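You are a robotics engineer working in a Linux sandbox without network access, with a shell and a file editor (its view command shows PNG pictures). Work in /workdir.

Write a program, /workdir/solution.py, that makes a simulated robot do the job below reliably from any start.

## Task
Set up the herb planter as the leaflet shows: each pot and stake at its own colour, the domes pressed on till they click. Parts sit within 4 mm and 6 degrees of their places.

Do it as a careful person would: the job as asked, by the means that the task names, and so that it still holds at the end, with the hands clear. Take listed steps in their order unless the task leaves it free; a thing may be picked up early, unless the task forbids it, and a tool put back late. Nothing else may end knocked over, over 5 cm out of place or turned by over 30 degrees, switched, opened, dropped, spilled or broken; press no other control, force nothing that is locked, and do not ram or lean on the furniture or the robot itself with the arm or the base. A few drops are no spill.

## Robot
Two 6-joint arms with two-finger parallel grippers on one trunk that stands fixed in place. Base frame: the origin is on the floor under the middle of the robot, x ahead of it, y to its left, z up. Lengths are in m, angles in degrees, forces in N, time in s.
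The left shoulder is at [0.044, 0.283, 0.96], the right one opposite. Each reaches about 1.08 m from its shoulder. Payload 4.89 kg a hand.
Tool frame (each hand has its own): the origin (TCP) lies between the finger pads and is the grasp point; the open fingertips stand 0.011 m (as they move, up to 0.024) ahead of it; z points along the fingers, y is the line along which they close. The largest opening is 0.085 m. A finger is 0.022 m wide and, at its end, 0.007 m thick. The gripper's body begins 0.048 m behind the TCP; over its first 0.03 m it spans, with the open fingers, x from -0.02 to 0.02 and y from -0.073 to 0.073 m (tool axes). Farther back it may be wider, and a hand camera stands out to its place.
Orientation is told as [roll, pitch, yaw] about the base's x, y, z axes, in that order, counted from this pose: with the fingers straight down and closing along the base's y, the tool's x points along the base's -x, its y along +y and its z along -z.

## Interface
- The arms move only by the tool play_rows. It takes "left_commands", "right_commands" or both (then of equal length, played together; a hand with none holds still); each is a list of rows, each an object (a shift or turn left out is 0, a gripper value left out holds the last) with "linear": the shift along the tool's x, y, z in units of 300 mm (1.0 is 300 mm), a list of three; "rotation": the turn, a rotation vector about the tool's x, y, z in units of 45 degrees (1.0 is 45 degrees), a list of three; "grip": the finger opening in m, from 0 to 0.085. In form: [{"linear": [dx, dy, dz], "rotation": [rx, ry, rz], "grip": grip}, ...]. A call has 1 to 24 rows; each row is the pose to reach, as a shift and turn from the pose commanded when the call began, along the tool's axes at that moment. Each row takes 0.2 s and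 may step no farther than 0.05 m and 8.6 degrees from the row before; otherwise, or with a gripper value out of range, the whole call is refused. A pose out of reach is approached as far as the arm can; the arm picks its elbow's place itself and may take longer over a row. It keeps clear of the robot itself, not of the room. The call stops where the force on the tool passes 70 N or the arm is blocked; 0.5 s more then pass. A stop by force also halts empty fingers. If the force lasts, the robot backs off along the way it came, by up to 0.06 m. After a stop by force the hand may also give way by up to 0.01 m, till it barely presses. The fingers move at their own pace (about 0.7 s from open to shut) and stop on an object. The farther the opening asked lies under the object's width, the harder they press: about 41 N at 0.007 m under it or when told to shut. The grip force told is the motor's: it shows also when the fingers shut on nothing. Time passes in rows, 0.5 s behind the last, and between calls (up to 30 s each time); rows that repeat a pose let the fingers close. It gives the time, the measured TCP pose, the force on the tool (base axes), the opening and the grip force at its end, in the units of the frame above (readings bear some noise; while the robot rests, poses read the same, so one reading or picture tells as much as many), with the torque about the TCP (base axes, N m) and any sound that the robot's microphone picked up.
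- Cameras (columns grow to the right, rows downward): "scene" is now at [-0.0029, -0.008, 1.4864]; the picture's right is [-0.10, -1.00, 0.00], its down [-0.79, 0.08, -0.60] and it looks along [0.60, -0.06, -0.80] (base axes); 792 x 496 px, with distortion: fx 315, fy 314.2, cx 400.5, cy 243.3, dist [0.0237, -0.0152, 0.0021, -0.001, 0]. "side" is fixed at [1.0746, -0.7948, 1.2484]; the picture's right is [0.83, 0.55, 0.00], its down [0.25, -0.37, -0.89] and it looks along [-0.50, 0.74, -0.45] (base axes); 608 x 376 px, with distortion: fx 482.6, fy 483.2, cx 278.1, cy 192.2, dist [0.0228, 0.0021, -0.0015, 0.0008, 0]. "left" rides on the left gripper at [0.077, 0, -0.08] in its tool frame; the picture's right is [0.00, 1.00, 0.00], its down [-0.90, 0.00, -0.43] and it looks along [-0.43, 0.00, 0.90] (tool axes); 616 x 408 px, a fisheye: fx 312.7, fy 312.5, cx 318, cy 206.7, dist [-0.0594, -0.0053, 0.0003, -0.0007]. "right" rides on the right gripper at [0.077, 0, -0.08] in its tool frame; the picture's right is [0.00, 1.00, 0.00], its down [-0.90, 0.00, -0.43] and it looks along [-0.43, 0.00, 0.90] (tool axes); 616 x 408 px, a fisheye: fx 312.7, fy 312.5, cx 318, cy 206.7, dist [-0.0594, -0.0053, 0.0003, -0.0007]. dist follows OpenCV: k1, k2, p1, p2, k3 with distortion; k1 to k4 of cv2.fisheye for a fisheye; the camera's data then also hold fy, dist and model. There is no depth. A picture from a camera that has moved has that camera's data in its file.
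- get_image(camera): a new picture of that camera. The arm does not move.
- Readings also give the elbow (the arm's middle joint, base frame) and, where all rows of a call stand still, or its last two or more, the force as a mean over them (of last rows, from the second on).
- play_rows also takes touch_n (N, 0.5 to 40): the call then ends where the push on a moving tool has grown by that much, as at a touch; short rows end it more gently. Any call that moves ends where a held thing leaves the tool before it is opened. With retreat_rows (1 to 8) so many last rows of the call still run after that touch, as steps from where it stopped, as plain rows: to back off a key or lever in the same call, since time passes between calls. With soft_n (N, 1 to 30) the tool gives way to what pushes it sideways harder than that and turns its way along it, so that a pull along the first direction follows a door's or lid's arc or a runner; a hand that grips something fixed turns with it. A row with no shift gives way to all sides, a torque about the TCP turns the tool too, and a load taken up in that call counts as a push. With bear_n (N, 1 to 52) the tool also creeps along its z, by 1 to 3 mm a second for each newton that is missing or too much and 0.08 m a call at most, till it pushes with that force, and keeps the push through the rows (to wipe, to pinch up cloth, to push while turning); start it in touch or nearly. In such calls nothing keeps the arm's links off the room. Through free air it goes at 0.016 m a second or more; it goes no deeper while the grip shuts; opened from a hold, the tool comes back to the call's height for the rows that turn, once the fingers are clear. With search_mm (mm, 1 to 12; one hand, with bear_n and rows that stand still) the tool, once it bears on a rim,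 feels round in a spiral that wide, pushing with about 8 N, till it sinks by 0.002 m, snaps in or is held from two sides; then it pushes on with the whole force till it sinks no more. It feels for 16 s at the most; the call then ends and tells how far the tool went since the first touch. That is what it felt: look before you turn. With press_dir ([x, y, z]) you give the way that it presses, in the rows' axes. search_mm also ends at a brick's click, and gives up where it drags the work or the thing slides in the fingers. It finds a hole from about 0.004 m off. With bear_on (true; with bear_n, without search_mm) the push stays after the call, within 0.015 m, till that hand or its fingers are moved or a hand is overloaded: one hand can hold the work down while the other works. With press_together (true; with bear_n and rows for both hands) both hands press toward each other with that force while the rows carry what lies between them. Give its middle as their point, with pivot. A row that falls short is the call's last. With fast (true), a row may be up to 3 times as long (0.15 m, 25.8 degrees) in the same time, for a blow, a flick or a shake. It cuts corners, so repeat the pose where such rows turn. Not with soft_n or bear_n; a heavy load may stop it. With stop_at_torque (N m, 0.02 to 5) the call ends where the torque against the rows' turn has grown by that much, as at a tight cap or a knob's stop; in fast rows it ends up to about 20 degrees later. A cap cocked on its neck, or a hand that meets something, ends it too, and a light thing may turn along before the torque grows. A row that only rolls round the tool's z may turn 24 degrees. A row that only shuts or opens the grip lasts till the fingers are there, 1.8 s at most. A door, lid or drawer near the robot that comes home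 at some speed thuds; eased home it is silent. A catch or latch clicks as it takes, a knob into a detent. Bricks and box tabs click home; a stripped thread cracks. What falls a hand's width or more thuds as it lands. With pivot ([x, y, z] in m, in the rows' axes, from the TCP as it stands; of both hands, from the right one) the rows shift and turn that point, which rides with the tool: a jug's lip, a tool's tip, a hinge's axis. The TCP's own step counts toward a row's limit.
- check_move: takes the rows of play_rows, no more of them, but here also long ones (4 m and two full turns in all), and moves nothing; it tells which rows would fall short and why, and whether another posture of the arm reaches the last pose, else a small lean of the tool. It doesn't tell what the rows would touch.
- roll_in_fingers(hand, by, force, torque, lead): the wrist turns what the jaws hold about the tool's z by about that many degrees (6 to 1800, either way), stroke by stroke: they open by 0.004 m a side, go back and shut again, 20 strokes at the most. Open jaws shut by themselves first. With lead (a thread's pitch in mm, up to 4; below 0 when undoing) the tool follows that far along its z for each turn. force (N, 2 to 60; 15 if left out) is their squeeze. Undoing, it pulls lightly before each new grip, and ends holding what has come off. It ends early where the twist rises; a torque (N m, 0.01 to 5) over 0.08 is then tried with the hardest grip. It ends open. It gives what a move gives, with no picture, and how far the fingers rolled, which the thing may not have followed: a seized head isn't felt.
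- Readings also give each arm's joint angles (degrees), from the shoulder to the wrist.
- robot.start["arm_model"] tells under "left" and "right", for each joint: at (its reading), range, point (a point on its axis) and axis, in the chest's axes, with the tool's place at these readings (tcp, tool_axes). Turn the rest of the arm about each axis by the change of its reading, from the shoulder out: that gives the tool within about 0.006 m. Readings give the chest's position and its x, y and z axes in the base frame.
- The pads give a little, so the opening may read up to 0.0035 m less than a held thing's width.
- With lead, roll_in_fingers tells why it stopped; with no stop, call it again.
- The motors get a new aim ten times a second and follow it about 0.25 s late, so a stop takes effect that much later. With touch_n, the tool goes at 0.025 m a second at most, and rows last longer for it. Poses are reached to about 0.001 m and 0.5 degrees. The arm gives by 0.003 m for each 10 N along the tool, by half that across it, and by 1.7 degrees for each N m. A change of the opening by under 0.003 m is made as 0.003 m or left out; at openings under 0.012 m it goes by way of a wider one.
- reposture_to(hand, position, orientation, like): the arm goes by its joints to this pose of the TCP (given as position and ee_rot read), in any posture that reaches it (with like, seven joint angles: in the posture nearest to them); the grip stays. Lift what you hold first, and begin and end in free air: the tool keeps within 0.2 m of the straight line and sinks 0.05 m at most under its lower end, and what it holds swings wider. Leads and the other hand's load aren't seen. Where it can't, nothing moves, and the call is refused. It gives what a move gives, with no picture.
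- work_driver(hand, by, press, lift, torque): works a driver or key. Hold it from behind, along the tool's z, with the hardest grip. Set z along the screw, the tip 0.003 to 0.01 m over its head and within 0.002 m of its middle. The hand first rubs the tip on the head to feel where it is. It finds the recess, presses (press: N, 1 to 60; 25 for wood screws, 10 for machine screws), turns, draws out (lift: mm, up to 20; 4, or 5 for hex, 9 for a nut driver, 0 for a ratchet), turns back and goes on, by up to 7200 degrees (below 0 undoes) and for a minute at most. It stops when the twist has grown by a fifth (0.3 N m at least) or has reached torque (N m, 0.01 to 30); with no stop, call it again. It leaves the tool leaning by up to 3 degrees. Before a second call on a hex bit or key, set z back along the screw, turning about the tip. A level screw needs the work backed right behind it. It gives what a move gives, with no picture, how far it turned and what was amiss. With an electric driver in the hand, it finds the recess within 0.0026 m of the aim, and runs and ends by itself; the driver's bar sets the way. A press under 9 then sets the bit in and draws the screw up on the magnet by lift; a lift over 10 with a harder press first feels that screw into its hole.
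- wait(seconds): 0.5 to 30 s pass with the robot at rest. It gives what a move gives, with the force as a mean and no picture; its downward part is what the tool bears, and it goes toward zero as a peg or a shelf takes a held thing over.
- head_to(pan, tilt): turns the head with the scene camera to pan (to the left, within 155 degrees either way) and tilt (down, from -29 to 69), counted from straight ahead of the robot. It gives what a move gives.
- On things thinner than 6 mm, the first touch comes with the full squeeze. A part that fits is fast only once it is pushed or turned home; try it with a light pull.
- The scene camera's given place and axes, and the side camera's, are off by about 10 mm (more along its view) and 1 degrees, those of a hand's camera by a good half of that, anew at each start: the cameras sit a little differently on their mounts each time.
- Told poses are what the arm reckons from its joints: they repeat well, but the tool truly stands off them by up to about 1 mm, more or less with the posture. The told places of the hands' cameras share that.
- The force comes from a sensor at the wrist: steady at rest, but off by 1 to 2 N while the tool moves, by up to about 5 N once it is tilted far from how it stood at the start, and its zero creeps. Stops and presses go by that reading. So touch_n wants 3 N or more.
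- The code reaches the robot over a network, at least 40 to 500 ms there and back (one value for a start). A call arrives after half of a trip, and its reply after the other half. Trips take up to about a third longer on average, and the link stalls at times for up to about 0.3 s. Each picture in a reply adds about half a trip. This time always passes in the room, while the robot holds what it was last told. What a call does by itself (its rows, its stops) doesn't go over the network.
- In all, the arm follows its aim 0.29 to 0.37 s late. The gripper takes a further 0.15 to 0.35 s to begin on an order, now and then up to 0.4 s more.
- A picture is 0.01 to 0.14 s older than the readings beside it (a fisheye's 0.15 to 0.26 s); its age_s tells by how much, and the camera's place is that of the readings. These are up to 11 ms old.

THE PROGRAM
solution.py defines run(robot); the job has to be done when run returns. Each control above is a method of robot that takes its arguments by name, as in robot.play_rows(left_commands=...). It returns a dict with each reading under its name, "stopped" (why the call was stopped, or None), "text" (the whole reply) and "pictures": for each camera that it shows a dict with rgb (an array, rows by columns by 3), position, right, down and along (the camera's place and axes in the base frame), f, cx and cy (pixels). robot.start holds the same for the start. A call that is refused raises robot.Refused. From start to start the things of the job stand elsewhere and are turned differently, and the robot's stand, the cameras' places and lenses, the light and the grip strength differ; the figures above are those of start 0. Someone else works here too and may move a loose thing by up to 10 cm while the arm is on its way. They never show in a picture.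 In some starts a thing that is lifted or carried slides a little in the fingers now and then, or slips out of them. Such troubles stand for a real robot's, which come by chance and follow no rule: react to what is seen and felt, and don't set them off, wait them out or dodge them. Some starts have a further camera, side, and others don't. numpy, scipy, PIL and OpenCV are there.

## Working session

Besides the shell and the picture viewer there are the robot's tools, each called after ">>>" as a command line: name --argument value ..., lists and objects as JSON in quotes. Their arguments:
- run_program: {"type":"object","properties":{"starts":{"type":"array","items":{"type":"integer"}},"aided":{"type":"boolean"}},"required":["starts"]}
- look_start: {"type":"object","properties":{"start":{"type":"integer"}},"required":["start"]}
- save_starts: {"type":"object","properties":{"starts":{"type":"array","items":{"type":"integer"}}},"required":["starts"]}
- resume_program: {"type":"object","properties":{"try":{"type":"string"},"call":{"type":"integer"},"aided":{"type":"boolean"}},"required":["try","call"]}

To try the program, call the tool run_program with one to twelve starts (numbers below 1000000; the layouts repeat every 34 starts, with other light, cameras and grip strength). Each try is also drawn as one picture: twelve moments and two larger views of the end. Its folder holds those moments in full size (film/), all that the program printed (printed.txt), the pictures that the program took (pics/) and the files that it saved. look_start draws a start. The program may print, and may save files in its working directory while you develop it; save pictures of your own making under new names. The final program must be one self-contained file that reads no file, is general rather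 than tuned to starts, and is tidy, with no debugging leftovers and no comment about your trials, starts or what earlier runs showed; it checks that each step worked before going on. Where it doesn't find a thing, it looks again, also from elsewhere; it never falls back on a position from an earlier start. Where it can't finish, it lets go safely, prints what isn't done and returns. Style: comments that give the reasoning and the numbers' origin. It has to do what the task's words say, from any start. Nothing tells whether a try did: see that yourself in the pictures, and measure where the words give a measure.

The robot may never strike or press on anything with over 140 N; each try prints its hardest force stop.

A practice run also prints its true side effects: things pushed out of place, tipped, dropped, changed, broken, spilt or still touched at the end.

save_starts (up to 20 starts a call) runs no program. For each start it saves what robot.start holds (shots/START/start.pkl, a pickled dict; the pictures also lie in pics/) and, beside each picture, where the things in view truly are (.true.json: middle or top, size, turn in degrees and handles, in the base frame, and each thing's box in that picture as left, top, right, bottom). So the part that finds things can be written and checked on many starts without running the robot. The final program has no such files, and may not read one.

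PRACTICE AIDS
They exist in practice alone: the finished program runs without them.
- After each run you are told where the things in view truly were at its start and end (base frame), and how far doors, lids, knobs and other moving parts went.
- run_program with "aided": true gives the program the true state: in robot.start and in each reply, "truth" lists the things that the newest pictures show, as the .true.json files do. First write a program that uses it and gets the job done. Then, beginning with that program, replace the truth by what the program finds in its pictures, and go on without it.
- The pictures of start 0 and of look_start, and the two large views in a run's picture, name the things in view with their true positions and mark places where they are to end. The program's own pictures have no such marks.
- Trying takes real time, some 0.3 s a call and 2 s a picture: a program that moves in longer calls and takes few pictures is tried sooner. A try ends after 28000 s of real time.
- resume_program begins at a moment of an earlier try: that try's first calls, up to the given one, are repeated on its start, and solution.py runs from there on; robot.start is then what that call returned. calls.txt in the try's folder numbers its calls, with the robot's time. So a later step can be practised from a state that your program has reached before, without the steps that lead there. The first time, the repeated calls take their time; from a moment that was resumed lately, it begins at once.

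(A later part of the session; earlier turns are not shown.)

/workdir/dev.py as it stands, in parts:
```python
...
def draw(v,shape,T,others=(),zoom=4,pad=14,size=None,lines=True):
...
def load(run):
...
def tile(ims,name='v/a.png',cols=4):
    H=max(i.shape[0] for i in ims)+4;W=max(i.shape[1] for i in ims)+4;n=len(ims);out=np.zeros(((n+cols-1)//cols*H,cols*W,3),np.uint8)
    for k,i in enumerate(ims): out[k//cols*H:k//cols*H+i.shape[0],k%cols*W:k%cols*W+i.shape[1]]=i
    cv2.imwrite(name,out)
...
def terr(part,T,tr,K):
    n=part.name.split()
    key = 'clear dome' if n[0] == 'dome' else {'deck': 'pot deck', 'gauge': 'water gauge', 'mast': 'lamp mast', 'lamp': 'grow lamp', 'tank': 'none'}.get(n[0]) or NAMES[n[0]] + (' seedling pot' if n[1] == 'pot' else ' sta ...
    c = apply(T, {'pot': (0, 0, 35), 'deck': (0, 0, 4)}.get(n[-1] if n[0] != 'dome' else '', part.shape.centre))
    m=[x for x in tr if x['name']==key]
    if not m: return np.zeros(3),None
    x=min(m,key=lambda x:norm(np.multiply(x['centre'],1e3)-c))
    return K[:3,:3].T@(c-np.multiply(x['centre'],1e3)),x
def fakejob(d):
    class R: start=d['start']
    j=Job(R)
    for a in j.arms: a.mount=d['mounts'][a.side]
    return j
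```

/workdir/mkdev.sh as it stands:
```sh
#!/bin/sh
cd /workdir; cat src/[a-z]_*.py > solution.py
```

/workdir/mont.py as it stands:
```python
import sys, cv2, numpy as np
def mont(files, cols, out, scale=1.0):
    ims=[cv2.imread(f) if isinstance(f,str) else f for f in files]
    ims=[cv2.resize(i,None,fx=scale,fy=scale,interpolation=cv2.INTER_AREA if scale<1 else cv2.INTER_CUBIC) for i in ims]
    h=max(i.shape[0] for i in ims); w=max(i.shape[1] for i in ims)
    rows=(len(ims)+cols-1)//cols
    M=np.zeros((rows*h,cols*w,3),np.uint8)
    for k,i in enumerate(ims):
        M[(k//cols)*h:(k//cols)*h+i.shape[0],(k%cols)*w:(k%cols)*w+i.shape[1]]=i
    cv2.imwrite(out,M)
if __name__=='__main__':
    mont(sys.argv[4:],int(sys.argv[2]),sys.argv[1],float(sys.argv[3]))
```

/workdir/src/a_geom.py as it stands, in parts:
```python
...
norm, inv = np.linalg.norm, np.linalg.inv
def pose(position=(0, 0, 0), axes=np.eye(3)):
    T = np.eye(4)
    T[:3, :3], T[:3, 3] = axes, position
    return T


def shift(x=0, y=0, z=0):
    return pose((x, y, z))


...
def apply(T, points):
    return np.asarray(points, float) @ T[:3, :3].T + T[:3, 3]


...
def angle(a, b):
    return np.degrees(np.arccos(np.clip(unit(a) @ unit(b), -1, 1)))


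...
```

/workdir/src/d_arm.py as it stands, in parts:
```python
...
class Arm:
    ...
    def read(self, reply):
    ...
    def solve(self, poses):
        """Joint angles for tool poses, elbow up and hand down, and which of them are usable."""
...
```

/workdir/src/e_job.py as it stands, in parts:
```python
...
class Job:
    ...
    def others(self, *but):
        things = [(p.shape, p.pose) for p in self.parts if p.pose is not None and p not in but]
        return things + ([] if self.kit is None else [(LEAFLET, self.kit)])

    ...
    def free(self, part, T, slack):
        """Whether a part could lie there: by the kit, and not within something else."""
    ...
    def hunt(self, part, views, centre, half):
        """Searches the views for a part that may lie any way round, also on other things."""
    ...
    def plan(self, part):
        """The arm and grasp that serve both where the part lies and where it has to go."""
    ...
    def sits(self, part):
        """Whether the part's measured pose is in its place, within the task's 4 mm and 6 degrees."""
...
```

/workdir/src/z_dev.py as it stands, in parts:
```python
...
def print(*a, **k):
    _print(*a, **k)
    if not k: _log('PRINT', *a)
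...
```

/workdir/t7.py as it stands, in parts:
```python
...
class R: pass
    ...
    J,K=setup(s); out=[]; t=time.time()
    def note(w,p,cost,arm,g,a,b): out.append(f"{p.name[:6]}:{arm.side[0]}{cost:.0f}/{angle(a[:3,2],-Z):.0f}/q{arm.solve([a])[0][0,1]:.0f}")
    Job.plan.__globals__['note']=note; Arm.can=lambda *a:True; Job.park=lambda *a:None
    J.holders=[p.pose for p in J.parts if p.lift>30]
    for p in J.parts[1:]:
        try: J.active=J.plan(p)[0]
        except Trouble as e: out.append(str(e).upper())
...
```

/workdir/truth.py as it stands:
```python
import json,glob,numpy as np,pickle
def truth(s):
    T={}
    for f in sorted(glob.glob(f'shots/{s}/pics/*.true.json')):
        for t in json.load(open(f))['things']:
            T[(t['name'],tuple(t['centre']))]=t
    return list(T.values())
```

```bash
cd /workdir && python - <<'EOF'
s=open('t7.py').read()
s=s.replace("def note(w,p,cost,arm,g,a,b):","def note(w,p,cost,arm,g,a,b,final):")
s=s.replace("J.holders=[p.pose for p in J.parts if p.lift>30]","J.holders=[p.pose for p in J.parts if p.holder]; J.kit=J.tank.pose")
s=s.replace("J.plan(p)[0]","J.plan(p).arm")
s=s.replace("""/q{arm.solve([a])[0][0,1]:.0f}")""","""")""")
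open('t7.py','w').write(s)
EOF
(python t7.py 0 1 2 3 5 9 11 13 > /tmp/a.txt 2>&1 &  python t7.py 17 20 23 28 29 31 32 33 > /tmp/b.txt 2>&1; wait); cat /tmp/a.txt /tmp/b.txt
```

```text
0 15s deck:r4/0 green :r0/0 yellow:r1/0 purple:r1/0 red po:r0/0 dome f:r1/0 dome f:r1/0 dome f:r1/0 dome f:r0/0 green :r2/0 yellow:r2/0 purple:r3/0 red st:r2/0 gauge:r12/0 mast:r17/45 lamp:l4/0
1 13s deck:r4/0 green :r0/0 yellow:r1/0 purple:r1/0 red po:r0/0 dome f:r1/0 dome f:r1/0 dome f:r1/0 dome f:r1/0 green :r5/0 yellow:r2/0 purple:l7/0 red st:l5/0 gauge:r16/30 mast:r17/45 lamp:l9/15
2 13s deck:r4/0 green :r0/0 yellow:r1/0 purple:r1/0 red po:r0/0 dome f:r1/0 dome f:r1/0 dome f:r1/0 dome f:r1/0 green :r2/0 yellow:r2/0 purple:r5/0 red st:r2/0 gauge:r12/0 mast:r17/45 lamp:l4/0
3 10s deck:r4/0 green :r0/0 yellow:r1/0 purple:r1/0 red po:r0/0 dome f:r1/0 dome f:r1/0 dome f:r1/0 dome f:r0/0 green :r2/0 yellow:r2/0 purple:r5/0 red st:r2/0 gauge:r12/0 mast:r17/45 lamp:l4/0
5 13s deck:r4/0 green :r0/0 yellow:r1/0 purple:r1/0 red po:r0/0 dome f:r1/0 dome f:r1/0 dome f:r1/0 dome f:r2/0 green :r2/0 yellow:r2/0 purple:r5/0 red st:r2/0 gauge:r12/0 mast:r17/45 lamp:l4/0
9 12s deck:l7/0 green :l6/0 yellow:l6/0 purple:l10/15 red po:l3/0 dome f:l1/0 dome f:l1/0 dome f:l6/15 dome f:l0/0 green :l12/0 yellow:l11/0 purple:l10/0 red st:l11/0 gauge:l11/0 mast:l17/45 lamp:l16/15
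11 13s deck:r4/0 green :r0/0 yellow:r1/0 purple:r1/0 red po:r0/0 dome f:r1/0 dome f:r1/0 dome f:r1/0 dome f:r1/0 green :r5/0 yellow:r2/0 purple:l7/0 red st:l5/0 gauge:r16/30 mast:r17/45 lamp:l19/15
13 11s deck:l6/0 green :l7/0 yellow:l10/15 purple:l13/15 red po:l4/0 dome f:l2/0 dome f:l1/0 dome f:l5/15 dome f:l0/0 green :l11/0 yellow:l11/0 purple:l9/0 red st:l10/0 gauge:l11/0 mast:l17/45 lamp:l1/0
17 12s deck:r4/0 green :r0/0 yellow:r1/0 purple:r1/0 red po:r0/0 dome f:r1/0 dome f:r1/0 dome f:r1/0 dome f:r1/0 green :r5/0 yellow:r2/0 purple:l7/0 red st:l5/0 gauge:r16/30 mast:r17/45 lamp:l9/15
20 10s deck:r4/0 green :r0/0 yellow:r1/0 purple:r1/0 red po:r0/0 dome f:r1/0 dome f:r1/0 dome f:r1/0 dome f:r0/0 green :r2/0 yellow:r2/0 purple:r5/0 red st:r2/0 gauge:r12/0 mast:r17/45 lamp:l4/0
23 11s deck:r4/0 green :r0/0 yellow:r1/0 purple:r1/0 red po:r0/0 dome f:r1/0 dome f:r1/0 dome f:r1/0 dome f:r1/0 green :r2/0 yellow:r2/0 purple:r5/0 red st:r2/0 gauge:r12/0 mast:r17/45 lamp:l4/0
28 12s deck:l6/0 green :l6/0 yellow:l6/0 purple:l10/15 red po:l4/0 dome f:l2/0 dome f:l1/0 dome f:l2/0 dome f:l0/0 green :l11/0 yellow:l11/0 purple:l9/0 red st:l10/0 gauge:l11/0 mast:l17/45 lamp:l1/0
29 11s deck:r4/0 green :r0/0 yellow:r1/0 purple:r1/0 red po:r0/0 dome f:r1/0 dome f:r1/0 dome f:r1/0 dome f:r1/0 green :r2/0 yellow:r2/0 purple:r5/0 red st:r2/0 gauge:r12/0 mast:r17/45 lamp:l13/0
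31 11s deck:r4/0 green :r0/0 yellow:r1/0 purple:r1/0 red po:r0/0 dome f:r1/0 dome f:r7/15 dome f:r1/0 dome f:r1/0 green :l7/0 yellow:l4/0 purple:l4/0 red st:l6/0 gauge:r18/30 mast:r17/45 lamp:l9/15
32 13s deck:r4/0 green :r1/0 yellow:r1/0 purple:r1/0 red po:r0/0 dome f:r1/0 dome f:r1/0 dome f:r1/0 dome f:r1/0 green :r5/0 yellow:r2/0 purple:l7/0 red st:l5/0 gauge:r16/30 mast:r17/45 lamp:l9/15
33 11s deck:r4/0 green :r0/0 yellow:r1/0 purple:r1/0 red po:r0/0 dome f:r1/0 dome f:r1/0 dome f:r1/0 dome f:r1/0 green :r2/0 yellow:r2/0 purple:r5/0 red st:r2/0 gauge:r12/0 mast:r17/45 lamp:l4/0
```

```bash
cd /workdir && cat > t20.py <<'EOF'
import dev,sys
from dev import *
np.set_printoptions(precision=1,floatmode='fixed')
cases=pickle.load(open('cases.pkl','rb')); ims=[]
sel=list(map(int,sys.argv[2:])) or range(len(cases))
for run,s,name,t in [cases[i] for i in sel]:
    d=load(run); j=fakejob(d); e=[e for e in d['events'] if e['what']=='searching' and e['shot']==s][0]; K=e['K']
    for p in j.parts: p.pose=e['poses'][p.name]
    j.kit=K@shift(0,132,816); j.board=e['board']; part=[p for p in j.parts if p.name==name][0]; part.pose=None
    j.tank.placed=True
    for p in j.parts[1:]: p.placed=p.pose is not None and p.base.pose is not None and j.sits(p)
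    vs=d['v'][range(s-3,s+1)]; c=np.multiply(t['centre'],1e3); t0=time.time()
    C=[]
    def note(what,part,*a):
        if what=='candidate': C.append(a[0])
    dev.note=note
    j.hunt(part,vs,c+(30,-20,0),220)
    print(run,name,apply(inv(K),c).round(),f'tilt {t["tilt"]}',f'{time.time()-t0:.1f}s', 'FOUND' if part.pose is not None else 'NONE', (terr(part,part.pose,[t],K)[0],f't{angle(part.pose[:3,2],Z):.0f}') if part.pose is not None else '')
    C.sort(key=lambda f:-f.share)
    print('    ',' '.join(f"[{norm(terr(part,f.pose,[t],K)[0]):.0f}mm s{f.share*100:.0f} L{f.length:.0f}{'' if j.free(part,f.pose,3) else ' X'}]" for f in C[:8]))
    T=part.pose if part.pose is not None else C[0].pose
    ims+=[draw(v,part.shape,T,j.others(part),size=200) for v in vs[1:]]
tile(ims,f'v/{sys.argv[1]}.png',6)
EOF
python -c "
import pickle; print(len(pickle.load(open('/workdir/cases.pkl','rb'))))"; python t20.py a
```

```text
7
018_start0 yellow stake [-67.0 102.0 818.0] tilt 90 12.1s NONE 
     [1mm s34 L33 X] [27mm s31 L15 X] [167mm s15 L27 X] [57mm s15 L34 X] [53mm s14 L43 X] [198mm s14 L51] [21mm s14 L28 X] [189mm s14 L53]
018_start11 dome for the red pot [173.0  55.0 777.0] tilt 90 13.7s FOUND (array([-215.6,   86.1,   68.6]), 't1')
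     [242mm s54 L85 X] [143mm s37 L67] [171mm s30 L48 X] [17mm s24 L118] [6mm s24 L130] [165mm s23 L209] [121mm s23 L193 X] [177mm s22 L144 X]
018_start5 green pot [-289.0   54.0  776.0] tilt 76 19.2s FOUND (array([-0.1, -0.5, -0.8]), 't77')
     [1mm s42 L185] [1mm s42 L183] [1mm s42 L186] [13mm s21 L163] [14mm s19 L180] [0mm s18 L150] [16mm s15 L163] [339mm s13 L33 X]
018_start5 mast [  3.0 297.0 803.0] tilt 106 15.6s FOUND (array([   2.6, -116.8,   45.4]), 't90')
     [132mm s51 L53 X] [151mm s46 L162 X] [209mm s45 L183 X] [147mm s43 L186 X] [124mm s42 L77 X] [31mm s39 L164 X] [125mm s39 L284] [131mm s33 L281]
018_start7 green stake [-86.0 104.0 818.0] tilt 90 12.7s FOUND (array([-0.3,  0.3,  0.1]), 't91')
     [0mm s56 L64] [26mm s21 L41 X] [35mm s18 L46 X] [8mm s16 L86 X] [65mm s15 L20 X] [36mm s13 L31 X] [13mm s11 L65] [30mm s9 L60 X]
018_start8 yellow stake [-47.0 101.0 839.0] tilt 37 13.3s FOUND (array([-0.7,  1.0, -0.5]), 't36')
     [1mm s67 L102] [30mm s37 L115] [9mm s25 L71 X] [238mm s16 L40 X] [204mm s13 L21 X] [23mm s13 L96 X] [22mm s13 L49 X] [26mm s12 L46 X]
018_start9 mast [294.0 231.0 766.0] tilt 90 14.9s FOUND (array([ 1.9,  0.6, -2.2]), 't90')
     [3mm s59 L267] [15mm s51 L276] [3mm s50 L266] [4mm s49 L264] [24mm s48 L238] [217mm s46 L176] [241mm s41 L135 X] [217mm s41 L127 X]
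```

View /workdir/v/a.png

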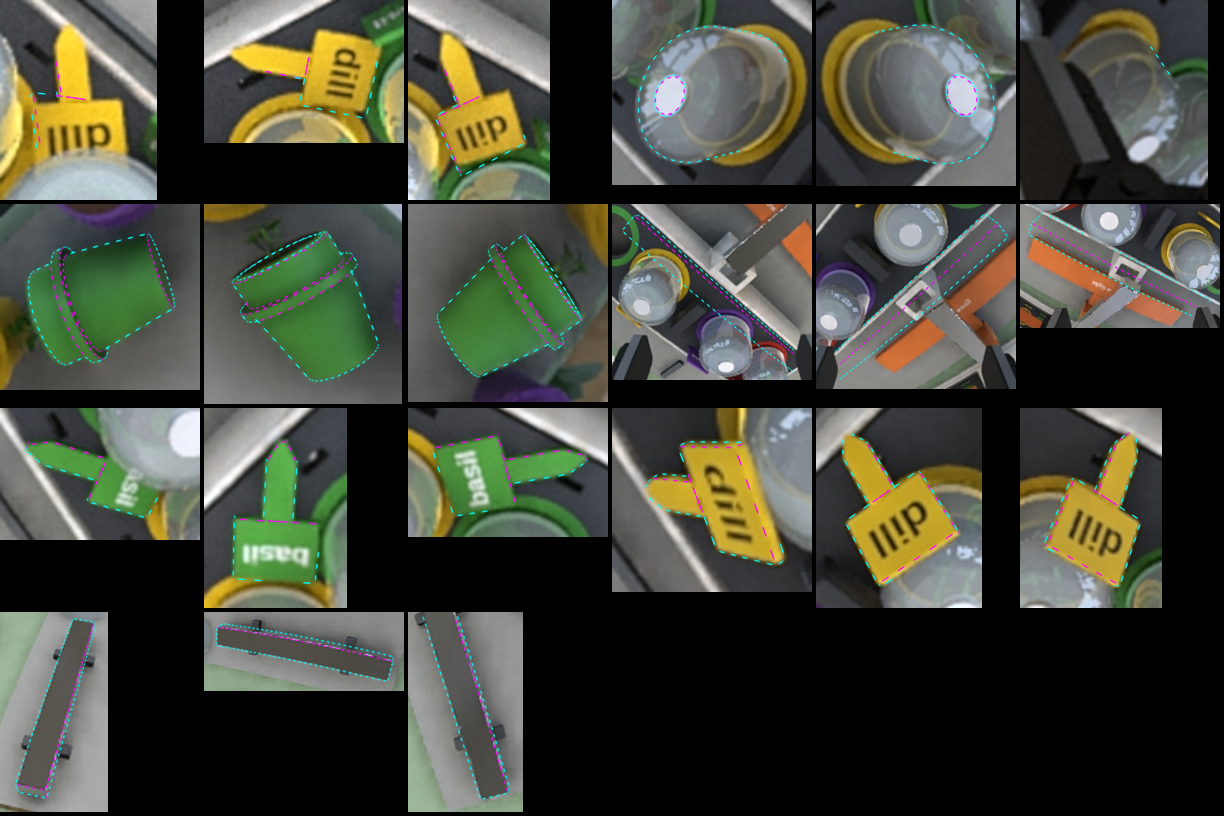

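```bash
cd /workdir && ./mkdev.sh && python -c "import solution" && rm -f log.txt
```

```text
(no output)
```

>>> run_program --starts '[0,1,2,5,6,7,8,9,10,11,29,31]' --aided true

```text
start 0: the program ran to its end; ended at 1121 s after 555 calls; force stops 0; side effects: garden pot0 on the floor; garden dome2 on the floor; picture: runs/019_start0/film.png
truly, at the start (base frame, m): pot deck middle [0.539, -0.161, 0.773], turned -45.0 degrees; basil seedling pot middle [0.441, 0.054, 0.786], turned -45.0 degrees; basil stake middle [0.542, 0.209, 0.779], turned -45.0 degrees; dill seedling pot middle [0.318, 0.049, 0.786], turned -45.0 degrees; dill stake middle [0.474, 0.141, 0.779], turned -45.0 degrees; thyme seedling pot middle [0.407, 0.168, 0.786], turned -11.0 degrees; thyme stake middle [0.576, 0.243, 0.779], turned -45.0 degrees; cress seedling pot middle [0.377, -0.009, 0.786], turned -45.0 degrees; cress stake middle [0.508, 0.175, 0.779], turned -45.0 degrees; water gauge middle [0.825, -0.189, 0.795], turned -45.0 degrees; lamp mast middle [0.912, -0.205, 0.766], turned -45.0 degrees; grow lamp middle [0.744, 0.043, 0.768], turned -45.0 degrees; clear dome middle [0.777, -0.258, 0.774], turned -54.0 degrees; clear dome middle [0.769, -0.405, 0.774], turned -169.0 degrees; clear dome middle [0.813, -0.318, 0.774], turned -45.0 degrees; clear dome middle [0.699, -0.303, 0.774], turned -55.0 degrees
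truly, at the end (base frame, m): pot deck middle [0.633, -0.068, 0.821], turned -45.0 degrees; basil seedling pot middle [0.643, 1.138, 0.026], turned 161.0 degrees; basil stake middle [0.534, -0.015, 0.815], turned -45.0 degrees; dill seedling pot middle [0.607, -0.03, 0.816], turned -117.0 degrees; dill stake middle [0.578, -0.059, 0.815], turned -45.0 degrees; thyme seedling pot middle [0.67, -0.094, 0.816], turned -79.0 degrees; thyme stake middle [0.641, -0.123, 0.815], turned -45.0 degrees; cress seedling pot middle [0.715, -0.139, 0.816], turned -91.0 degrees; cress stake middle [0.685, -0.168, 0.815], turned -45.0 degrees; water gauge middle [0.712, -0.188, 0.806], turned 59.0 degrees; lamp mast middle [0.678, -0.024, 0.881], turned 135.0 degrees; grow lamp middle [0.745, 0.043, 0.768], turned -45.0 degrees; clear dome middle [0.67, -0.094, 0.845], turned -102.0 degrees; clear dome middle [0.607, -0.03, 0.845], turned 179.0 degrees; clear dome middle [0.654, 1.165, 0.026], turned 159.0 degrees; clear dome middle [0.715, -0.139, 0.845], turned -60.0 degrees
the lamp doesn't show in the fingers
no grasp reaches the lamp
no grasp reaches the lamp
no grasp reaches the lamp
no grasp reaches the lamp
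no grasp reaches the lamp
no grasp reaches the lamp
no grasp reaches the lamp
giving up on the lamp
Not done: lamp
real 2801s cpu 164s shots 113

start 1: the program ran to its end; ended at 780 s after 421 calls; force stops 0; side effects: none; picture: runs/019_start1/film.png
truly, at the start (base frame, m): pot deck middle [0.61, -0.09, 0.773], turned -45.0 degrees; basil seedling pot middle [0.511, 0.125, 0.786], turned -45.0 degrees; basil stake middle [0.612, 0.28, 0.779], turned -45.0 degrees; dill seedling pot middle [0.389, 0.12, 0.786], turned -45.0 degrees; dill stake middle [0.545, 0.212, 0.779], turned -45.0 degrees; thyme seedling pot middle [0.491, 0.238, 0.786], turned -44.0 degrees; thyme stake middle [0.646, 0.314, 0.779], turned -45.0 degrees; cress seedling pot middle [0.448, 0.061, 0.786], turned -45.0 degrees; cress stake middle [0.578, 0.246, 0.779], turned -45.0 degrees; water gauge middle [0.896, -0.118, 0.795], turned -45.0 degrees; lamp mast middle [0.983, -0.135, 0.766], turned -45.0 degrees; grow lamp middle [0.814, 0.114, 0.768], turned -45.0 degrees; clear dome middle [0.845, -0.172, 0.774], turned 67.0 degrees; clear dome middle [0.795, -0.34, 0.774], turned 59.0 degrees; clear dome middle [0.884, -0.248, 0.774], turned -45.0 degrees; clear dome middle [0.742, -0.269, 0.774], turned -66.0 degrees
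truly, at the end (base frame, m): pot deck middle [0.704, 0.004, 0.821], turned -45.0 degrees; basil seedling pot middle [0.634, 0.086, 0.816], turned -51.0 degrees; basil stake middle [0.604, 0.057, 0.815], turned -44.0 degrees; dill seedling pot middle [0.678, 0.041, 0.816], turned -109.0 degrees; dill stake middle [0.649, 0.012, 0.815], turned -45.0 degrees; thyme seedling pot middle [0.742, -0.022, 0.816], turned -98.0 degrees; thyme stake middle [0.713, -0.051, 0.815], turned -45.0 degrees; cress seedling pot middle [0.786, -0.067, 0.816], turned -85.0 degrees; cress stake middle [0.757, -0.096, 0.815], turned -45.0 degrees; water gauge middle [0.785, -0.116, 0.806], turned 71.0 degrees; lamp mast middle [0.748, 0.047, 0.881], turned 135.0 degrees; grow lamp middle [0.724, 0.024, 0.967], turned -45.0 degrees; clear dome middle [0.742, -0.022, 0.845], turned 73.0 degrees; clear dome middle [0.634, 0.086, 0.845], turned 105.0 degrees; clear dome middle [0.786, -0.067, 0.845], turned -61.0 degrees; clear dome middle [0.678, 0.041, 0.845], turned -80.0 degrees
The planter is set up.
real 2110s cpu 117s shots 82

start 2: the program ran to its end; ended at 827 s after 389 calls; force stops 0; side effects: none; picture: runs/019_start2/film.png
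truly, at the start (base frame, m): pot deck middle [0.575, -0.125, 0.773], turned -45.0 degrees; basil seedling pot middle [0.476, 0.09, 0.786], turned -45.0 degrees; basil stake middle [0.577, 0.245, 0.779], turned -45.0 degrees; dill seedling pot middle [0.354, 0.085, 0.786], turned -45.0 degrees; dill stake middle [0.509, 0.177, 0.779], turned -45.0 degrees; thyme seedling pot middle [0.412, 0.141, 0.786], turned -45.0 degrees; thyme stake middle [0.611, 0.278, 0.779], turned -45.0 degrees; cress seedling pot middle [0.401, 0.001, 0.786], turned 76.0 degrees; cress stake middle [0.543, 0.211, 0.779], turned -45.0 degrees; water gauge middle [0.861, -0.154, 0.795], turned -45.0 degrees; lamp mast middle [0.947, -0.17, 0.766], turned -45.0 degrees; grow lamp middle [0.779, 0.079, 0.768], turned -45.0 degrees; clear dome middle [0.819, -0.214, 0.774], turned 53.0 degrees; clear dome middle [0.774, -0.373, 0.774], turned 120.0 degrees; clear dome middle [0.848, -0.283, 0.774], turned -45.0 degrees; clear dome middle [0.75, -0.26, 0.774], turned 32.0 degrees
truly, at the end (base frame, m): pot deck middle [0.669, -0.031, 0.821], turned -45.0 degrees; basil seedling pot middle [0.599, 0.05, 0.816], turned -50.0 degrees; basil stake middle [0.569, 0.022, 0.815], turned -45.0 degrees; dill seedling pot middle [0.643, 0.006, 0.816], turned -113.0 degrees; dill stake middle [0.614, -0.023, 0.815], turned -44.0 degrees; thyme seedling pot middle [0.707, -0.057, 0.816], turned -111.0 degrees; thyme stake middle [0.678, -0.087, 0.815], turned -46.0 degrees; cress seedling pot middle [0.752, -0.102, 0.816], turned 32.0 degrees; cress stake middle [0.722, -0.131, 0.815], turned -45.0 degrees; water gauge middle [0.749, -0.151, 0.806], turned 59.0 degrees; lamp mast middle [0.712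, 0.012, 0.881], turned 135.0 degrees; grow lamp middle [0.688, -0.011, 0.967], turned -45.0 degrees; clear dome middle [0.599, 0.05, 0.845], turned 139.0 degrees; clear dome middle [0.643, 0.006, 0.845], turned 114.0 degrees; clear dome middle [0.752, -0.102, 0.845], turned -60.0 degrees; clear dome middle [0.707, -0.057, 0.845], turned 24.0 degrees
The planter is set up.
real 2191s cpu 121s shots 79

start 5: the program ran to its end; ended at 549 s after 306 calls; force stops 0; side effects: none; picture: runs/019_start5/film.png
truly, at the start (base frame, m): pot deck middle [0.575, -0.125, 0.773], turned -45.0 degrees; basil seedling pot middle [0.508, 0.113, 0.786], turned -138.0 degrees; basil stake middle [0.577, 0.245, 0.779], turned -45.0 degrees; dill seedling pot middle [0.354, 0.085, 0.786], turned -45.0 degrees; dill stake middle [0.509, 0.177, 0.779], turned -45.0 degrees; thyme seedling pot middle [0.415, 0.177, 0.786], turned -131.0 degrees; thyme stake middle [0.611, 0.278, 0.779], turned -45.0 degrees; cress seedling pot middle [0.385, 0.013, 0.786], turned 138.0 degrees; cress stake middle [0.543, 0.211, 0.779], turned -45.0 degrees; water gauge middle [0.861, -0.154, 0.795], turned -45.0 degrees; lamp mast middle [0.947, -0.17, 0.766], turned -45.0 degrees; grow lamp middle [0.779, 0.079, 0.768], turned -45.0 degrees; clear dome middle [0.806, -0.193, 0.774], turned 130.0 degrees; clear dome middle [0.78, -0.426, 0.769], turned -2.0 degrees; clear dome middle [0.836, -0.36, 0.772], turned 108.0 degrees; clear dome middle [0.737, -0.287, 0.774], turned -94.0 degrees
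truly, at the end (base frame, m): pot deck middle [0.669, -0.031, 0.821], turned -45.0 degrees; basil seedling pot middle [0.599, 0.051, 0.816], turned -146.0 degrees; basil stake middle [0.577, 0.245, 0.779], turned -45.0 degrees; dill seedling pot middle [0.643, 0.006, 0.816], turned -112.0 degrees; dill stake middle [0.509, 0.177, 0.779], turned -45.0 degrees; thyme seedling pot middle [0.707, -0.057, 0.816], turned 165.0 degrees; thyme stake middle [0.611, 0.279, 0.779], turned -45.0 degrees; cress seedling pot middle [0.752, -0.102, 0.816], turned 94.0 degrees; cress stake middle [0.543, 0.211, 0.779], turned -45.0 degrees; water gauge middle [0.861, -0.154, 0.795], turned -45.0 degrees; lamp mast middle [0.948, -0.17, 0.766], turned -45.0 degrees; grow lamp middle [0.779, 0.079, 0.768], turned -45.0 degrees; clear dome middle [0.806, -0.192, 0.774], turned 130.0 degrees; clear dome middle [0.6, 0.052, 0.846], turned -82.0 degrees; clear dome middle [0.837, -0.36, 0.772], turned 108.0 degrees; clear dome middle [0.737, -0.286, 0.774], turned -94.0 degrees
giving up on the dome for the green pot
Not done: dome for the green pot, dome for the yellow pot, dome for the purple pot, dome for the red pot, green stake, yellow stake, purple stake, red stake, gauge, mast, lamp
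real 1646s cpu 110s shots 64

start 6: the program ran to its end; ended at 668 s after 302 calls; force stops 0; side effects: none; picture: runs/019_start6/film.png
truly, at the start (base frame, m): pot deck middle [0.575, -0.125, 0.773], turned -45.0 degrees; basil seedling pot middle [0.48, 0.073, 0.786], turned 59.0 degrees; basil stake middle [0.577, 0.245, 0.779], turned -45.0 degrees; dill seedling pot middle [0.371, 0.102, 0.786], turned -139.0 degrees; dill stake middle [0.509, 0.177, 0.779], turned -45.0 degrees; thyme seedling pot middle [0.422, 0.187, 0.786], turned 108.0 degrees; thyme stake middle [0.611, 0.279, 0.779], turned -45.0 degrees; cress seedling pot middle [0.412, 0.026, 0.786], turned -45.0 degrees; cress stake middle [0.543, 0.211, 0.779], turned -45.0 degrees; water gauge middle [0.861, -0.153, 0.795], turned -45.0 degrees; lamp mast middle [0.948, -0.17, 0.766], turned -45.0 degrees; grow lamp middle [0.779, 0.079, 0.768], turned -45.0 degrees; clear dome middle [0.79, -0.224, 0.774], turned -45.0 degrees; clear dome middle [0.786, -0.396, 0.771], turned -31.0 degrees; clear dome middle [0.849, -0.283, 0.774], turned -45.0 degrees; clear dome middle [0.715, -0.317, 0.774], turned -77.0 degrees
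truly, at the end (base frame, m): pot deck middle [0.669, -0.031, 0.821], turned -45.0 degrees; basil seedling pot middle [0.599, 0.051, 0.816], turned 75.0 degrees; basil stake middle [0.577, 0.245, 0.779], turned -45.0 degrees; dill seedling pot middle [0.643, 0.006, 0.816], turned 154.0 degrees; dill stake middle [0.509, 0.177, 0.779], turned -45.0 degrees; thyme seedling pot middle [0.707, -0.058, 0.816], turned 44.0 degrees; thyme stake middle [0.611, 0.279, 0.779], turned -45.0 degrees; cress seedling pot middle [0.751, -0.102, 0.816], turned -90.0 degrees; cress stake middle [0.543, 0.211, 0.779], turned -45.0 degrees; water gauge middle [0.861, -0.153, 0.795], turned -45.0 degrees; lamp mast middle [0.948, -0.17, 0.766], turned -45.0 degrees; grow lamp middle [0.779, 0.079, 0.768], turned -45.0 degrees; clear dome middle [0.79, -0.224, 0.774], turned -45.0 degrees; clear dome middle [0.599, 0.052, 0.846], turned -114.0 degrees; clear dome middle [0.849, -0.283, 0.774], turned -45.0 degrees; clear dome middle [0.715, -0.317, 0.774], turned -77.0 degrees
giving up on the dome for the green pot
Not done: dome for the green pot, dome for the yellow pot, dome for the purple pot, dome for the red pot, green stake, yellow stake, purple stake, red stake, gauge, mast, lamp
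real 1916s cpu 114s shots 64

start 7: the program ran to its end; ended at 724 s after 402 calls; force stops 0; side effects: none; picture: runs/019_start7/film.png
truly, at the start (base frame, m): pot deck middle [0.575, -0.125, 0.773], turned -45.0 degrees; basil seedling pot middle [0.487, 0.105, 0.786], turned -96.0 degrees; basil stake middle [0.577, 0.245, 0.779], turned -45.0 degrees; dill seedling pot middle [0.381, 0.128, 0.786], turned 179.0 degrees; dill stake middle [0.509, 0.177, 0.779], turned -45.0 degrees; thyme seedling pot middle [0.446, 0.205, 0.786], turned -137.0 degrees; thyme stake middle [0.611, 0.278, 0.779], turned -45.0 degrees; cress seedling pot middle [0.427, 0.018, 0.786], turned -49.0 degrees; cress stake middle [0.543, 0.211, 0.779], turned -45.0 degrees; water gauge middle [0.861, -0.154, 0.795], turned -45.0 degrees; lamp mast middle [0.947, -0.17, 0.766], turned -45.0 degrees; grow lamp middle [0.779, 0.079, 0.768], turned -45.0 degrees; clear dome middle [0.79, -0.224, 0.774], turned -45.0 degrees; clear dome middle [0.795, -0.414, 0.769], turned 38.0 degrees; clear dome middle [0.867, -0.329, 0.772], turned -124.0 degrees; clear dome middle [0.726, -0.288, 0.774], turned -45.0 degrees
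truly, at the end (base frame, m): pot deck middle [0.668, -0.032, 0.821], turned -45.0 degrees; basil seedling pot middle [0.597, 0.051, 0.816], turned -101.0 degrees; basil stake middle [0.568, 0.021, 0.815], turned -45.0 degrees; dill seedling pot middle [0.642, 0.005, 0.816], turned 112.0 degrees; dill stake middle [0.613, -0.024, 0.815], turned -45.0 degrees; thyme seedling pot middle [0.706, -0.059, 0.816], turned 157.0 degrees; thyme stake middle [0.676, -0.087, 0.815], turned -45.0 degrees; cress seedling pot middle [0.75, -0.103, 0.816], turned -86.0 degrees; cress stake middle [0.721, -0.132, 0.815], turned -45.0 degrees; water gauge middle [0.748, -0.152, 0.806], turned 60.0 degrees; lamp mast middle [0.712, 0.012, 0.881], turned 135.0 degrees; grow lamp middle [0.688, -0.011, 0.967], turned -45.0 degrees; clear dome middle [0.75, -0.103, 0.845], turned -49.0 degrees; clear dome middle [0.597, 0.051, 0.845], turned 73.0 degrees; clear dome middle [0.642, 0.005, 0.845], turned -126.0 degrees; clear dome middle [0.706, -0.059, 0.845], turned -51.0 degrees
The planter is set up.
real 1968s cpu 119s shots 81

start 8: the program ran to its end; ended at 947 s after 522 calls; force stops 0; side effects: none; picture: runs/019_start8/film.png
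truly, at the start (base frame, m): pot deck middle [0.575, -0.125, 0.773], turned -45.0 degrees; basil seedling pot middle [0.476, 0.09, 0.786], turned -45.0 degrees; basil stake middle [0.577, 0.245, 0.779], turned -45.0 degrees; dill seedling pot middle [0.354, 0.085, 0.786], turned -45.0 degrees; dill stake middle [0.509, 0.177, 0.779], turned -45.0 degrees; thyme seedling pot middle [0.408, 0.135, 0.786], turned 31.0 degrees; thyme stake middle [0.611, 0.278, 0.779], turned -45.0 degrees; cress seedling pot middle [0.444, 0.025, 0.786], turned 54.0 degrees; cress stake middle [0.543, 0.211, 0.779], turned -45.0 degrees; water gauge middle [0.861, -0.154, 0.795], turned -45.0 degrees; lamp mast middle [0.947, -0.17, 0.766], turned -45.0 degrees; grow lamp middle [0.779, 0.079, 0.768], turned -45.0 degrees; clear dome middle [0.79, -0.224, 0.774], turned -45.0 degrees; clear dome middle [0.844, -0.402, 0.763], turned -63.0 degrees; clear dome middle [0.856, -0.295, 0.774], turned -65.0 degrees; clear dome middle [0.742, -0.27, 0.774], turned -45.0 degrees
truly, at the end (base frame, m): pot deck middle [0.669, -0.032, 0.821], turned -45.0 degrees; basil seedling pot middle [0.599, 0.05, 0.816], turned -49.0 degrees; basil stake middle [0.569, 0.021, 0.815], turned -45.0 degrees; dill seedling pot middle [0.642, 0.005, 0.816], turned -112.0 degrees; dill stake middle [0.613, -0.024, 0.815], turned -45.0 degrees; thyme seedling pot middle [0.707, -0.059, 0.816], turned -26.0 degrees; thyme stake middle [0.677, -0.087, 0.815], turned -46.0 degrees; cress seedling pot middle [0.751, -0.103, 0.816], turned 10.0 degrees; cress stake middle [0.722, -0.132, 0.815], turned -45.0 degrees; water gauge middle [0.748, -0.151, 0.806], turned 61.0 degrees; lamp mast middle [0.712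, 0.012, 0.881], turned 135.0 degrees; grow lamp middle [0.689, -0.011, 0.967], turned -45.0 degrees; clear dome middle [0.642, 0.005, 0.845], turned -132.0 degrees; clear dome middle [0.707, -0.059, 0.845], turned -58.0 degrees; clear dome middle [0.599, 0.05, 0.845], turned 97.0 degrees; clear dome middle [0.751, -0.103, 0.845], turned -58.0 degrees
The planter is set up.
real 2601s cpu 137s shots 101

start 9: the program ran to its end; ended at 670 s after 370 calls; force stops 0; side effects: none; picture: runs/019_start9/film.png
truly, at the start (base frame, m): pot deck middle [0.595, 0.218, 0.773], turned 0.0 degrees; basil seedling pot middle [0.369, 0.308, 0.786], turned -66.0 degrees; basil stake middle [0.335, 0.481, 0.779], turned 0.0 degrees; dill seedling pot middle [0.279, 0.213, 0.786], turned 114.0 degrees; dill stake middle [0.335, 0.385, 0.779], turned 0.0 degrees; thyme seedling pot middle [0.269, 0.305, 0.786], turned -123.0 degrees; thyme stake middle [0.335, 0.529, 0.779], turned 0.0 degrees; cress seedling pot middle [0.369, 0.181, 0.786], turned -4.0 degrees; cress stake middle [0.335, 0.433, 0.779], turned 0.0 degrees; water gauge middle [0.817, 0.4, 0.795], turned 0.0 degrees; lamp mast middle [0.89, 0.45, 0.766], turned 0.0 degrees; grow lamp middle [0.608, 0.51, 0.768], turned -178.0 degrees; clear dome middle [0.817, 0.3, 0.774], turned 0.0 degrees; clear dome middle [0.962, 0.165, 0.769], turned 59.0 degrees; clear dome middle [0.9, 0.3, 0.774], turned 0.0 degrees; clear dome middle [0.83, 0.222, 0.774], turned 107.0 degrees
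truly, at the end (base frame, m): pot deck middle [0.596, 0.351, 0.821], turned 0.0 degrees; basil seedling pot middle [0.489, 0.359, 0.816], turned -66.0 degrees; basil stake middle [0.335, 0.481, 0.779], turned 0.0 degrees; dill seedling pot middle [0.552, 0.359, 0.816], turned 146.0 degrees; dill stake middle [0.335, 0.385, 0.779], turned 0.0 degrees; thyme seedling pot middle [0.641, 0.359, 0.816], turned -132.0 degrees; thyme stake middle [0.335, 0.529, 0.779], turned 0.0 degrees; cress seedling pot middle [0.705, 0.359, 0.816], turned 26.0 degrees; cress stake middle [0.335, 0.433, 0.779], turned 0.0 degrees; water gauge middle [0.817, 0.4, 0.795], turned 0.0 degrees; lamp mast middle [0.89, 0.45, 0.766], turned 0.0 degrees; grow lamp middle [0.608, 0.51, 0.768], turned -178.0 degrees; clear dome middle [0.553, 0.359, 0.846], turned 3.0 degrees; clear dome middle [0.962, 0.165, 0.769], turned 59.0 degrees; clear dome middle [0.9, 0.3, 0.774], turned 0.0 degrees; clear dome middle [0.489, 0.359, 0.845], turned 126.0 degrees
giving up on the dome for the yellow pot
Not done: dome for the yellow pot, dome for the purple pot, dome for the red pot, green stake, yellow stake, purple stake, red stake, gauge, mast, lamp
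real 1898s cpu 122s shots 73

start 10: the program ran to its end; ended at 851 s after 386 calls; force stops 0; side effects: none; picture: runs/019_start10/film.png
truly, at the start (base frame, m): pot deck middle [0.575, -0.125, 0.773], turned -45.0 degrees; basil seedling pot middle [0.494, 0.088, 0.786], turned -59.0 degrees; basil stake middle [0.577, 0.245, 0.779], turned -45.0 degrees; dill seedling pot middle [0.354, 0.085, 0.786], turned -45.0 degrees; dill stake middle [0.509, 0.177, 0.779], turned -45.0 degrees; thyme seedling pot middle [0.428, 0.187, 0.786], turned -26.0 degrees; thyme stake middle [0.611, 0.279, 0.779], turned -45.0 degrees; cress seedling pot middle [0.384, -0.002, 0.786], turned -97.0 degrees; cress stake middle [0.543, 0.211, 0.779], turned -45.0 degrees; water gauge middle [0.861, -0.153, 0.795], turned -45.0 degrees; lamp mast middle [0.948, -0.17, 0.766], turned -45.0 degrees; grow lamp middle [0.779, 0.079, 0.768], turned -45.0 degrees; clear dome middle [0.824, -0.211, 0.774], turned -137.0 degrees; clear dome middle [0.844, -0.405, 0.763], turned 11.0 degrees; clear dome middle [0.867, -0.308, 0.774], turned -107.0 degrees; clear dome middle [0.687, -0.301, 0.774], turned 43.0 degrees
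truly, at the end (base frame, m): pot deck middle [0.669, -0.031, 0.821], turned -45.0 degrees; basil seedling pot middle [0.599, 0.051, 0.816], turned -23.0 degrees; basil stake middle [0.569, 0.022, 0.815], turned -45.0 degrees; dill seedling pot middle [0.642, 0.005, 0.816], turned -108.0 degrees; dill stake middle [0.614, -0.023, 0.815], turned -44.0 degrees; thyme seedling pot middle [0.707, -0.057, 0.816], turned -91.0 degrees; thyme stake middle [0.678, -0.087, 0.815], turned -46.0 degrees; cress seedling pot middle [0.752, -0.103, 0.816], turned -143.0 degrees; cress stake middle [0.721, -0.131, 0.815], turned -45.0 degrees; water gauge middle [0.748, -0.15, 0.806], turned 70.0 degrees; lamp mast middle [0.713, 0.012, 0.881], turned 135.0 degrees; grow lamp middle [0.689, -0.012, 0.967], turned -45.0 degrees; clear dome middle [0.752, -0.103, 0.845], turned -161.0 degrees; clear dome middle [0.707, -0.057, 0.845], turned 17.0 degrees; clear dome middle [0.642, 0.005, 0.845], turned -120.0 degrees; clear dome middle [0.599, 0.051, 0.845], turned 87.0 degrees
The planter is set up.
real 2237s cpu 117s shots 78

start 11: the program ran to its end; ended at 1326 s after 603 calls; force stops 0; side effects: none; picture: runs/019_start11/film.png
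truly, at the start (base frame, m): pot deck middle [0.61, -0.09, 0.773], turned -45.0 degrees; basil seedling pot middle [0.511, 0.125, 0.786], turned -45.0 degrees; basil stake middle [0.612, 0.28, 0.779], turned -45.0 degrees; dill seedling pot middle [0.369, 0.124, 0.786], turned -157.0 degrees; dill stake middle [0.545, 0.212, 0.779], turned -45.0 degrees; thyme seedling pot middle [0.479, 0.194, 0.786], turned -51.0 degrees; thyme stake middle [0.646, 0.314, 0.779], turned -45.0 degrees; cress seedling pot middle [0.448, 0.061, 0.786], turned -45.0 degrees; cress stake middle [0.578, 0.246, 0.779], turned -45.0 degrees; water gauge middle [0.896, -0.118, 0.795], turned -45.0 degrees; lamp mast middle [0.983, -0.135, 0.766], turned -45.0 degrees; grow lamp middle [0.805, 0.129, 0.768], turned 141.0 degrees; clear dome middle [0.825, -0.189, 0.774], turned -45.0 degrees; clear dome middle [0.782, -0.36, 0.772], turned -8.0 degrees; clear dome middle [0.909, -0.267, 0.774], turned 40.0 degrees; clear dome middle [0.762, -0.253, 0.774], turned -45.0 degrees
truly, at the end (base frame, m): pot deck middle [0.705, 0.003, 0.821], turned -45.0 degrees; basil seedling pot middle [0.634, 0.085, 0.816], turned -51.0 degrees; basil stake middle [0.604, 0.057, 0.815], turned -45.0 degrees; dill seedling pot middle [0.679, 0.041, 0.816], turned 139.0 degrees; dill stake middle [0.65, 0.012, 0.815], turned -44.0 degrees; thyme seedling pot middle [0.743, -0.022, 0.816], turned -114.0 degrees; thyme stake middle [0.713, -0.051, 0.815], turned -45.0 degrees; cress seedling pot middle [0.787, -0.067, 0.816], turned -89.0 degrees; cress stake middle [0.758, -0.096, 0.815], turned -45.0 degrees; water gauge middle [0.785, -0.116, 0.806], turned 42.0 degrees; lamp mast middle [0.749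, 0.049, 0.881], turned 135.0 degrees; grow lamp middle [0.806, 0.128, 0.768], turned 141.0 degrees; clear dome middle [0.743, -0.022, 0.845], turned -39.0 degrees; clear dome middle [0.679, 0.041, 0.845], turned -7.0 degrees; clear dome middle [0.634, 0.085, 0.845], turned 83.0 degrees; clear dome middle [0.787, -0.067, 0.845], turned -62.0 degrees
the yellow pot isn't where it was seen
the mast isn't where it was
the mast isn't where it was
no grasp reaches the lamp
no grasp reaches the lamp
no grasp reaches the lamp
no grasp reaches the lamp
no grasp reaches the lamp
no grasp reaches the lamp
giving up on the lamp
Not done: lamp
real 3101s cpu 262s shots 131

start 29: the program ran to its end; ended at 1528 s after 612 calls; force stops 0; side effects: none; picture: runs/019_start29/film.png
truly, at the start (base frame, m): pot deck middle [0.575, -0.125, 0.773], turned -45.0 degrees; basil seedling pot middle [0.476, 0.09, 0.786], turned -45.0 degrees; basil stake middle [0.577, 0.245, 0.779], turned -45.0 degrees; dill seedling pot middle [0.354, 0.085, 0.786], turned -45.0 degrees; dill stake middle [0.509, 0.177, 0.779], turned -45.0 degrees; thyme seedling pot middle [0.417, 0.148, 0.786], turned -45.0 degrees; thyme stake middle [0.611, 0.278, 0.779], turned -45.0 degrees; cress seedling pot middle [0.412, 0.026, 0.786], turned -45.0 degrees; cress stake middle [0.543, 0.211, 0.779], turned -45.0 degrees; water gauge middle [0.861, -0.154, 0.795], turned -45.0 degrees; lamp mast middle [0.947, -0.17, 0.766], turned -45.0 degrees; grow lamp middle [0.732, 0.15, 0.768], turned -49.0 degrees; clear dome middle [0.79, -0.224, 0.774], turned -45.0 degrees; clear dome middle [0.805, -0.334, 0.774], turned -40.0 degrees; clear dome middle [0.848, -0.283, 0.774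], turned -45.0 degrees; clear dome middle [0.686, -0.342, 0.77], turned 82.0 degrees
truly, at the end (base frame, m): pot deck middle [0.669, -0.032, 0.821], turned -45.0 degrees; basil seedling pot middle [0.598, 0.05, 0.816], turned -53.0 degrees; basil stake middle [0.57, 0.022, 0.815], turned -45.0 degrees; dill seedling pot middle [0.644, 0.006, 0.816], turned -111.0 degrees; dill stake middle [0.614, -0.023, 0.815], turned -45.0 degrees; thyme seedling pot middle [0.707, -0.058, 0.816], turned -118.0 degrees; thyme stake middle [0.677, -0.087, 0.815], turned -46.0 degrees; cress seedling pot middle [0.751, -0.103, 0.816], turned -90.0 degrees; cress stake middle [0.721, -0.132, 0.815], turned -46.0 degrees; water gauge middle [0.749, -0.152, 0.806], turned 59.0 degrees; lamp mast middle [0.714, 0.014, 0.881], turned 135.0 degrees; grow lamp middle [0.733, 0.15, 0.768], turned -48.0 degrees; clear dome middle [0.707, -0.058, 0.845], turned -40.0 degrees; clear dome middle [0.751, -0.103, 0.845], turned -55.0 degrees; clear dome middle [0.644, 0.006, 0.845], turned -71.0 degrees; clear dome middle [0.598, 0.05, 0.845], turned 108.0 degrees
the dome for the red pot isn't where it was seen
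the mast isn't where it was
the mast isn't where it was
the mast isn't where it was
the mast isn't where it was
the mast isn't where it was
the mast isn't where it was
the mast isn't where it was
the mast isn't where it was
giving up on the lamp
Not done: lamp
real 3530s cpu 385s shots 129

start 31: the program ran to its end; ended at 1225 s after 588 calls; force stops 0; side effects: none; picture: runs/019_start31/film.png
truly, at the start (base frame, m): pot deck middle [0.646, -0.055, 0.773], turned -45.0 degrees; basil seedling pot middle [0.545, 0.172, 0.786], turned 22.0 degrees; basil stake middle [0.648, 0.315, 0.779], turned -45.0 degrees; dill seedling pot middle [0.424, 0.155, 0.786], turned -45.0 degrees; dill stake middle [0.58, 0.247, 0.779], turned -45.0 degrees; thyme seedling pot middle [0.488, 0.219, 0.786], turned -45.0 degrees; thyme stake middle [0.682, 0.349, 0.779], turned -45.0 degrees; cress seedling pot middle [0.495, 0.097, 0.786], turned -106.0 degrees; cress stake middle [0.614, 0.281, 0.779], turned -45.0 degrees; water gauge middle [0.931, -0.083, 0.795], turned -45.0 degrees; lamp mast middle [1.018, -0.099, 0.766], turned -45.0 degrees; grow lamp middle [0.85, 0.149, 0.768], turned -45.0 degrees; clear dome middle [0.869, -0.161, 0.774], turned -55.0 degrees; clear dome middle [0.865, -0.371, 0.763], turned -112.0 degrees; clear dome middle [1.002, -0.305, 0.763], turned 98.0 degrees; clear dome middle [0.798, -0.279, 0.774], turned -81.0 degrees
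truly, at the end (base frame, m): pot deck middle [0.739, 0.038, 0.821], turned -45.0 degrees; basil seedling pot middle [0.668, 0.12, 0.816], turned 6.0 degrees; basil stake middle [0.639, 0.092, 0.815], turned -44.0 degrees; dill seedling pot middle [0.713, 0.076, 0.816], turned -110.0 degrees; dill stake middle [0.684, 0.047, 0.815], turned -44.0 degrees; thyme seedling pot middle [0.777, 0.012, 0.816], turned -108.0 degrees; thyme stake middle [0.748, -0.017, 0.815], turned -44.0 degrees; cress seedling pot middle [0.822, -0.032, 0.816], turned -149.0 degrees; cress stake middle [0.793, -0.061, 0.815], turned -46.0 degrees; water gauge middle [0.819, -0.081, 0.806], turned 63.0 degrees; lamp mast middle [0.783, 0.083, 0.881], turned 135.0 degrees; grow lamp middle [0.759, 0.059, 0.967], turned -45.0 degrees; clear dome middle [0.777, 0.012, 0.845], turned -68.0 degrees; clear dome middle [0.713, 0.076, 0.845], turned -118.0 degrees; clear dome middle [0.822, -0.032, 0.845], turned -123.0 degrees; clear dome middle [0.668, 0.12, 0.845], turned -67.0 degrees
the dome for the red pot isn't to be seen
The planter is set up.
real 3076s cpu 335s shots 123
```

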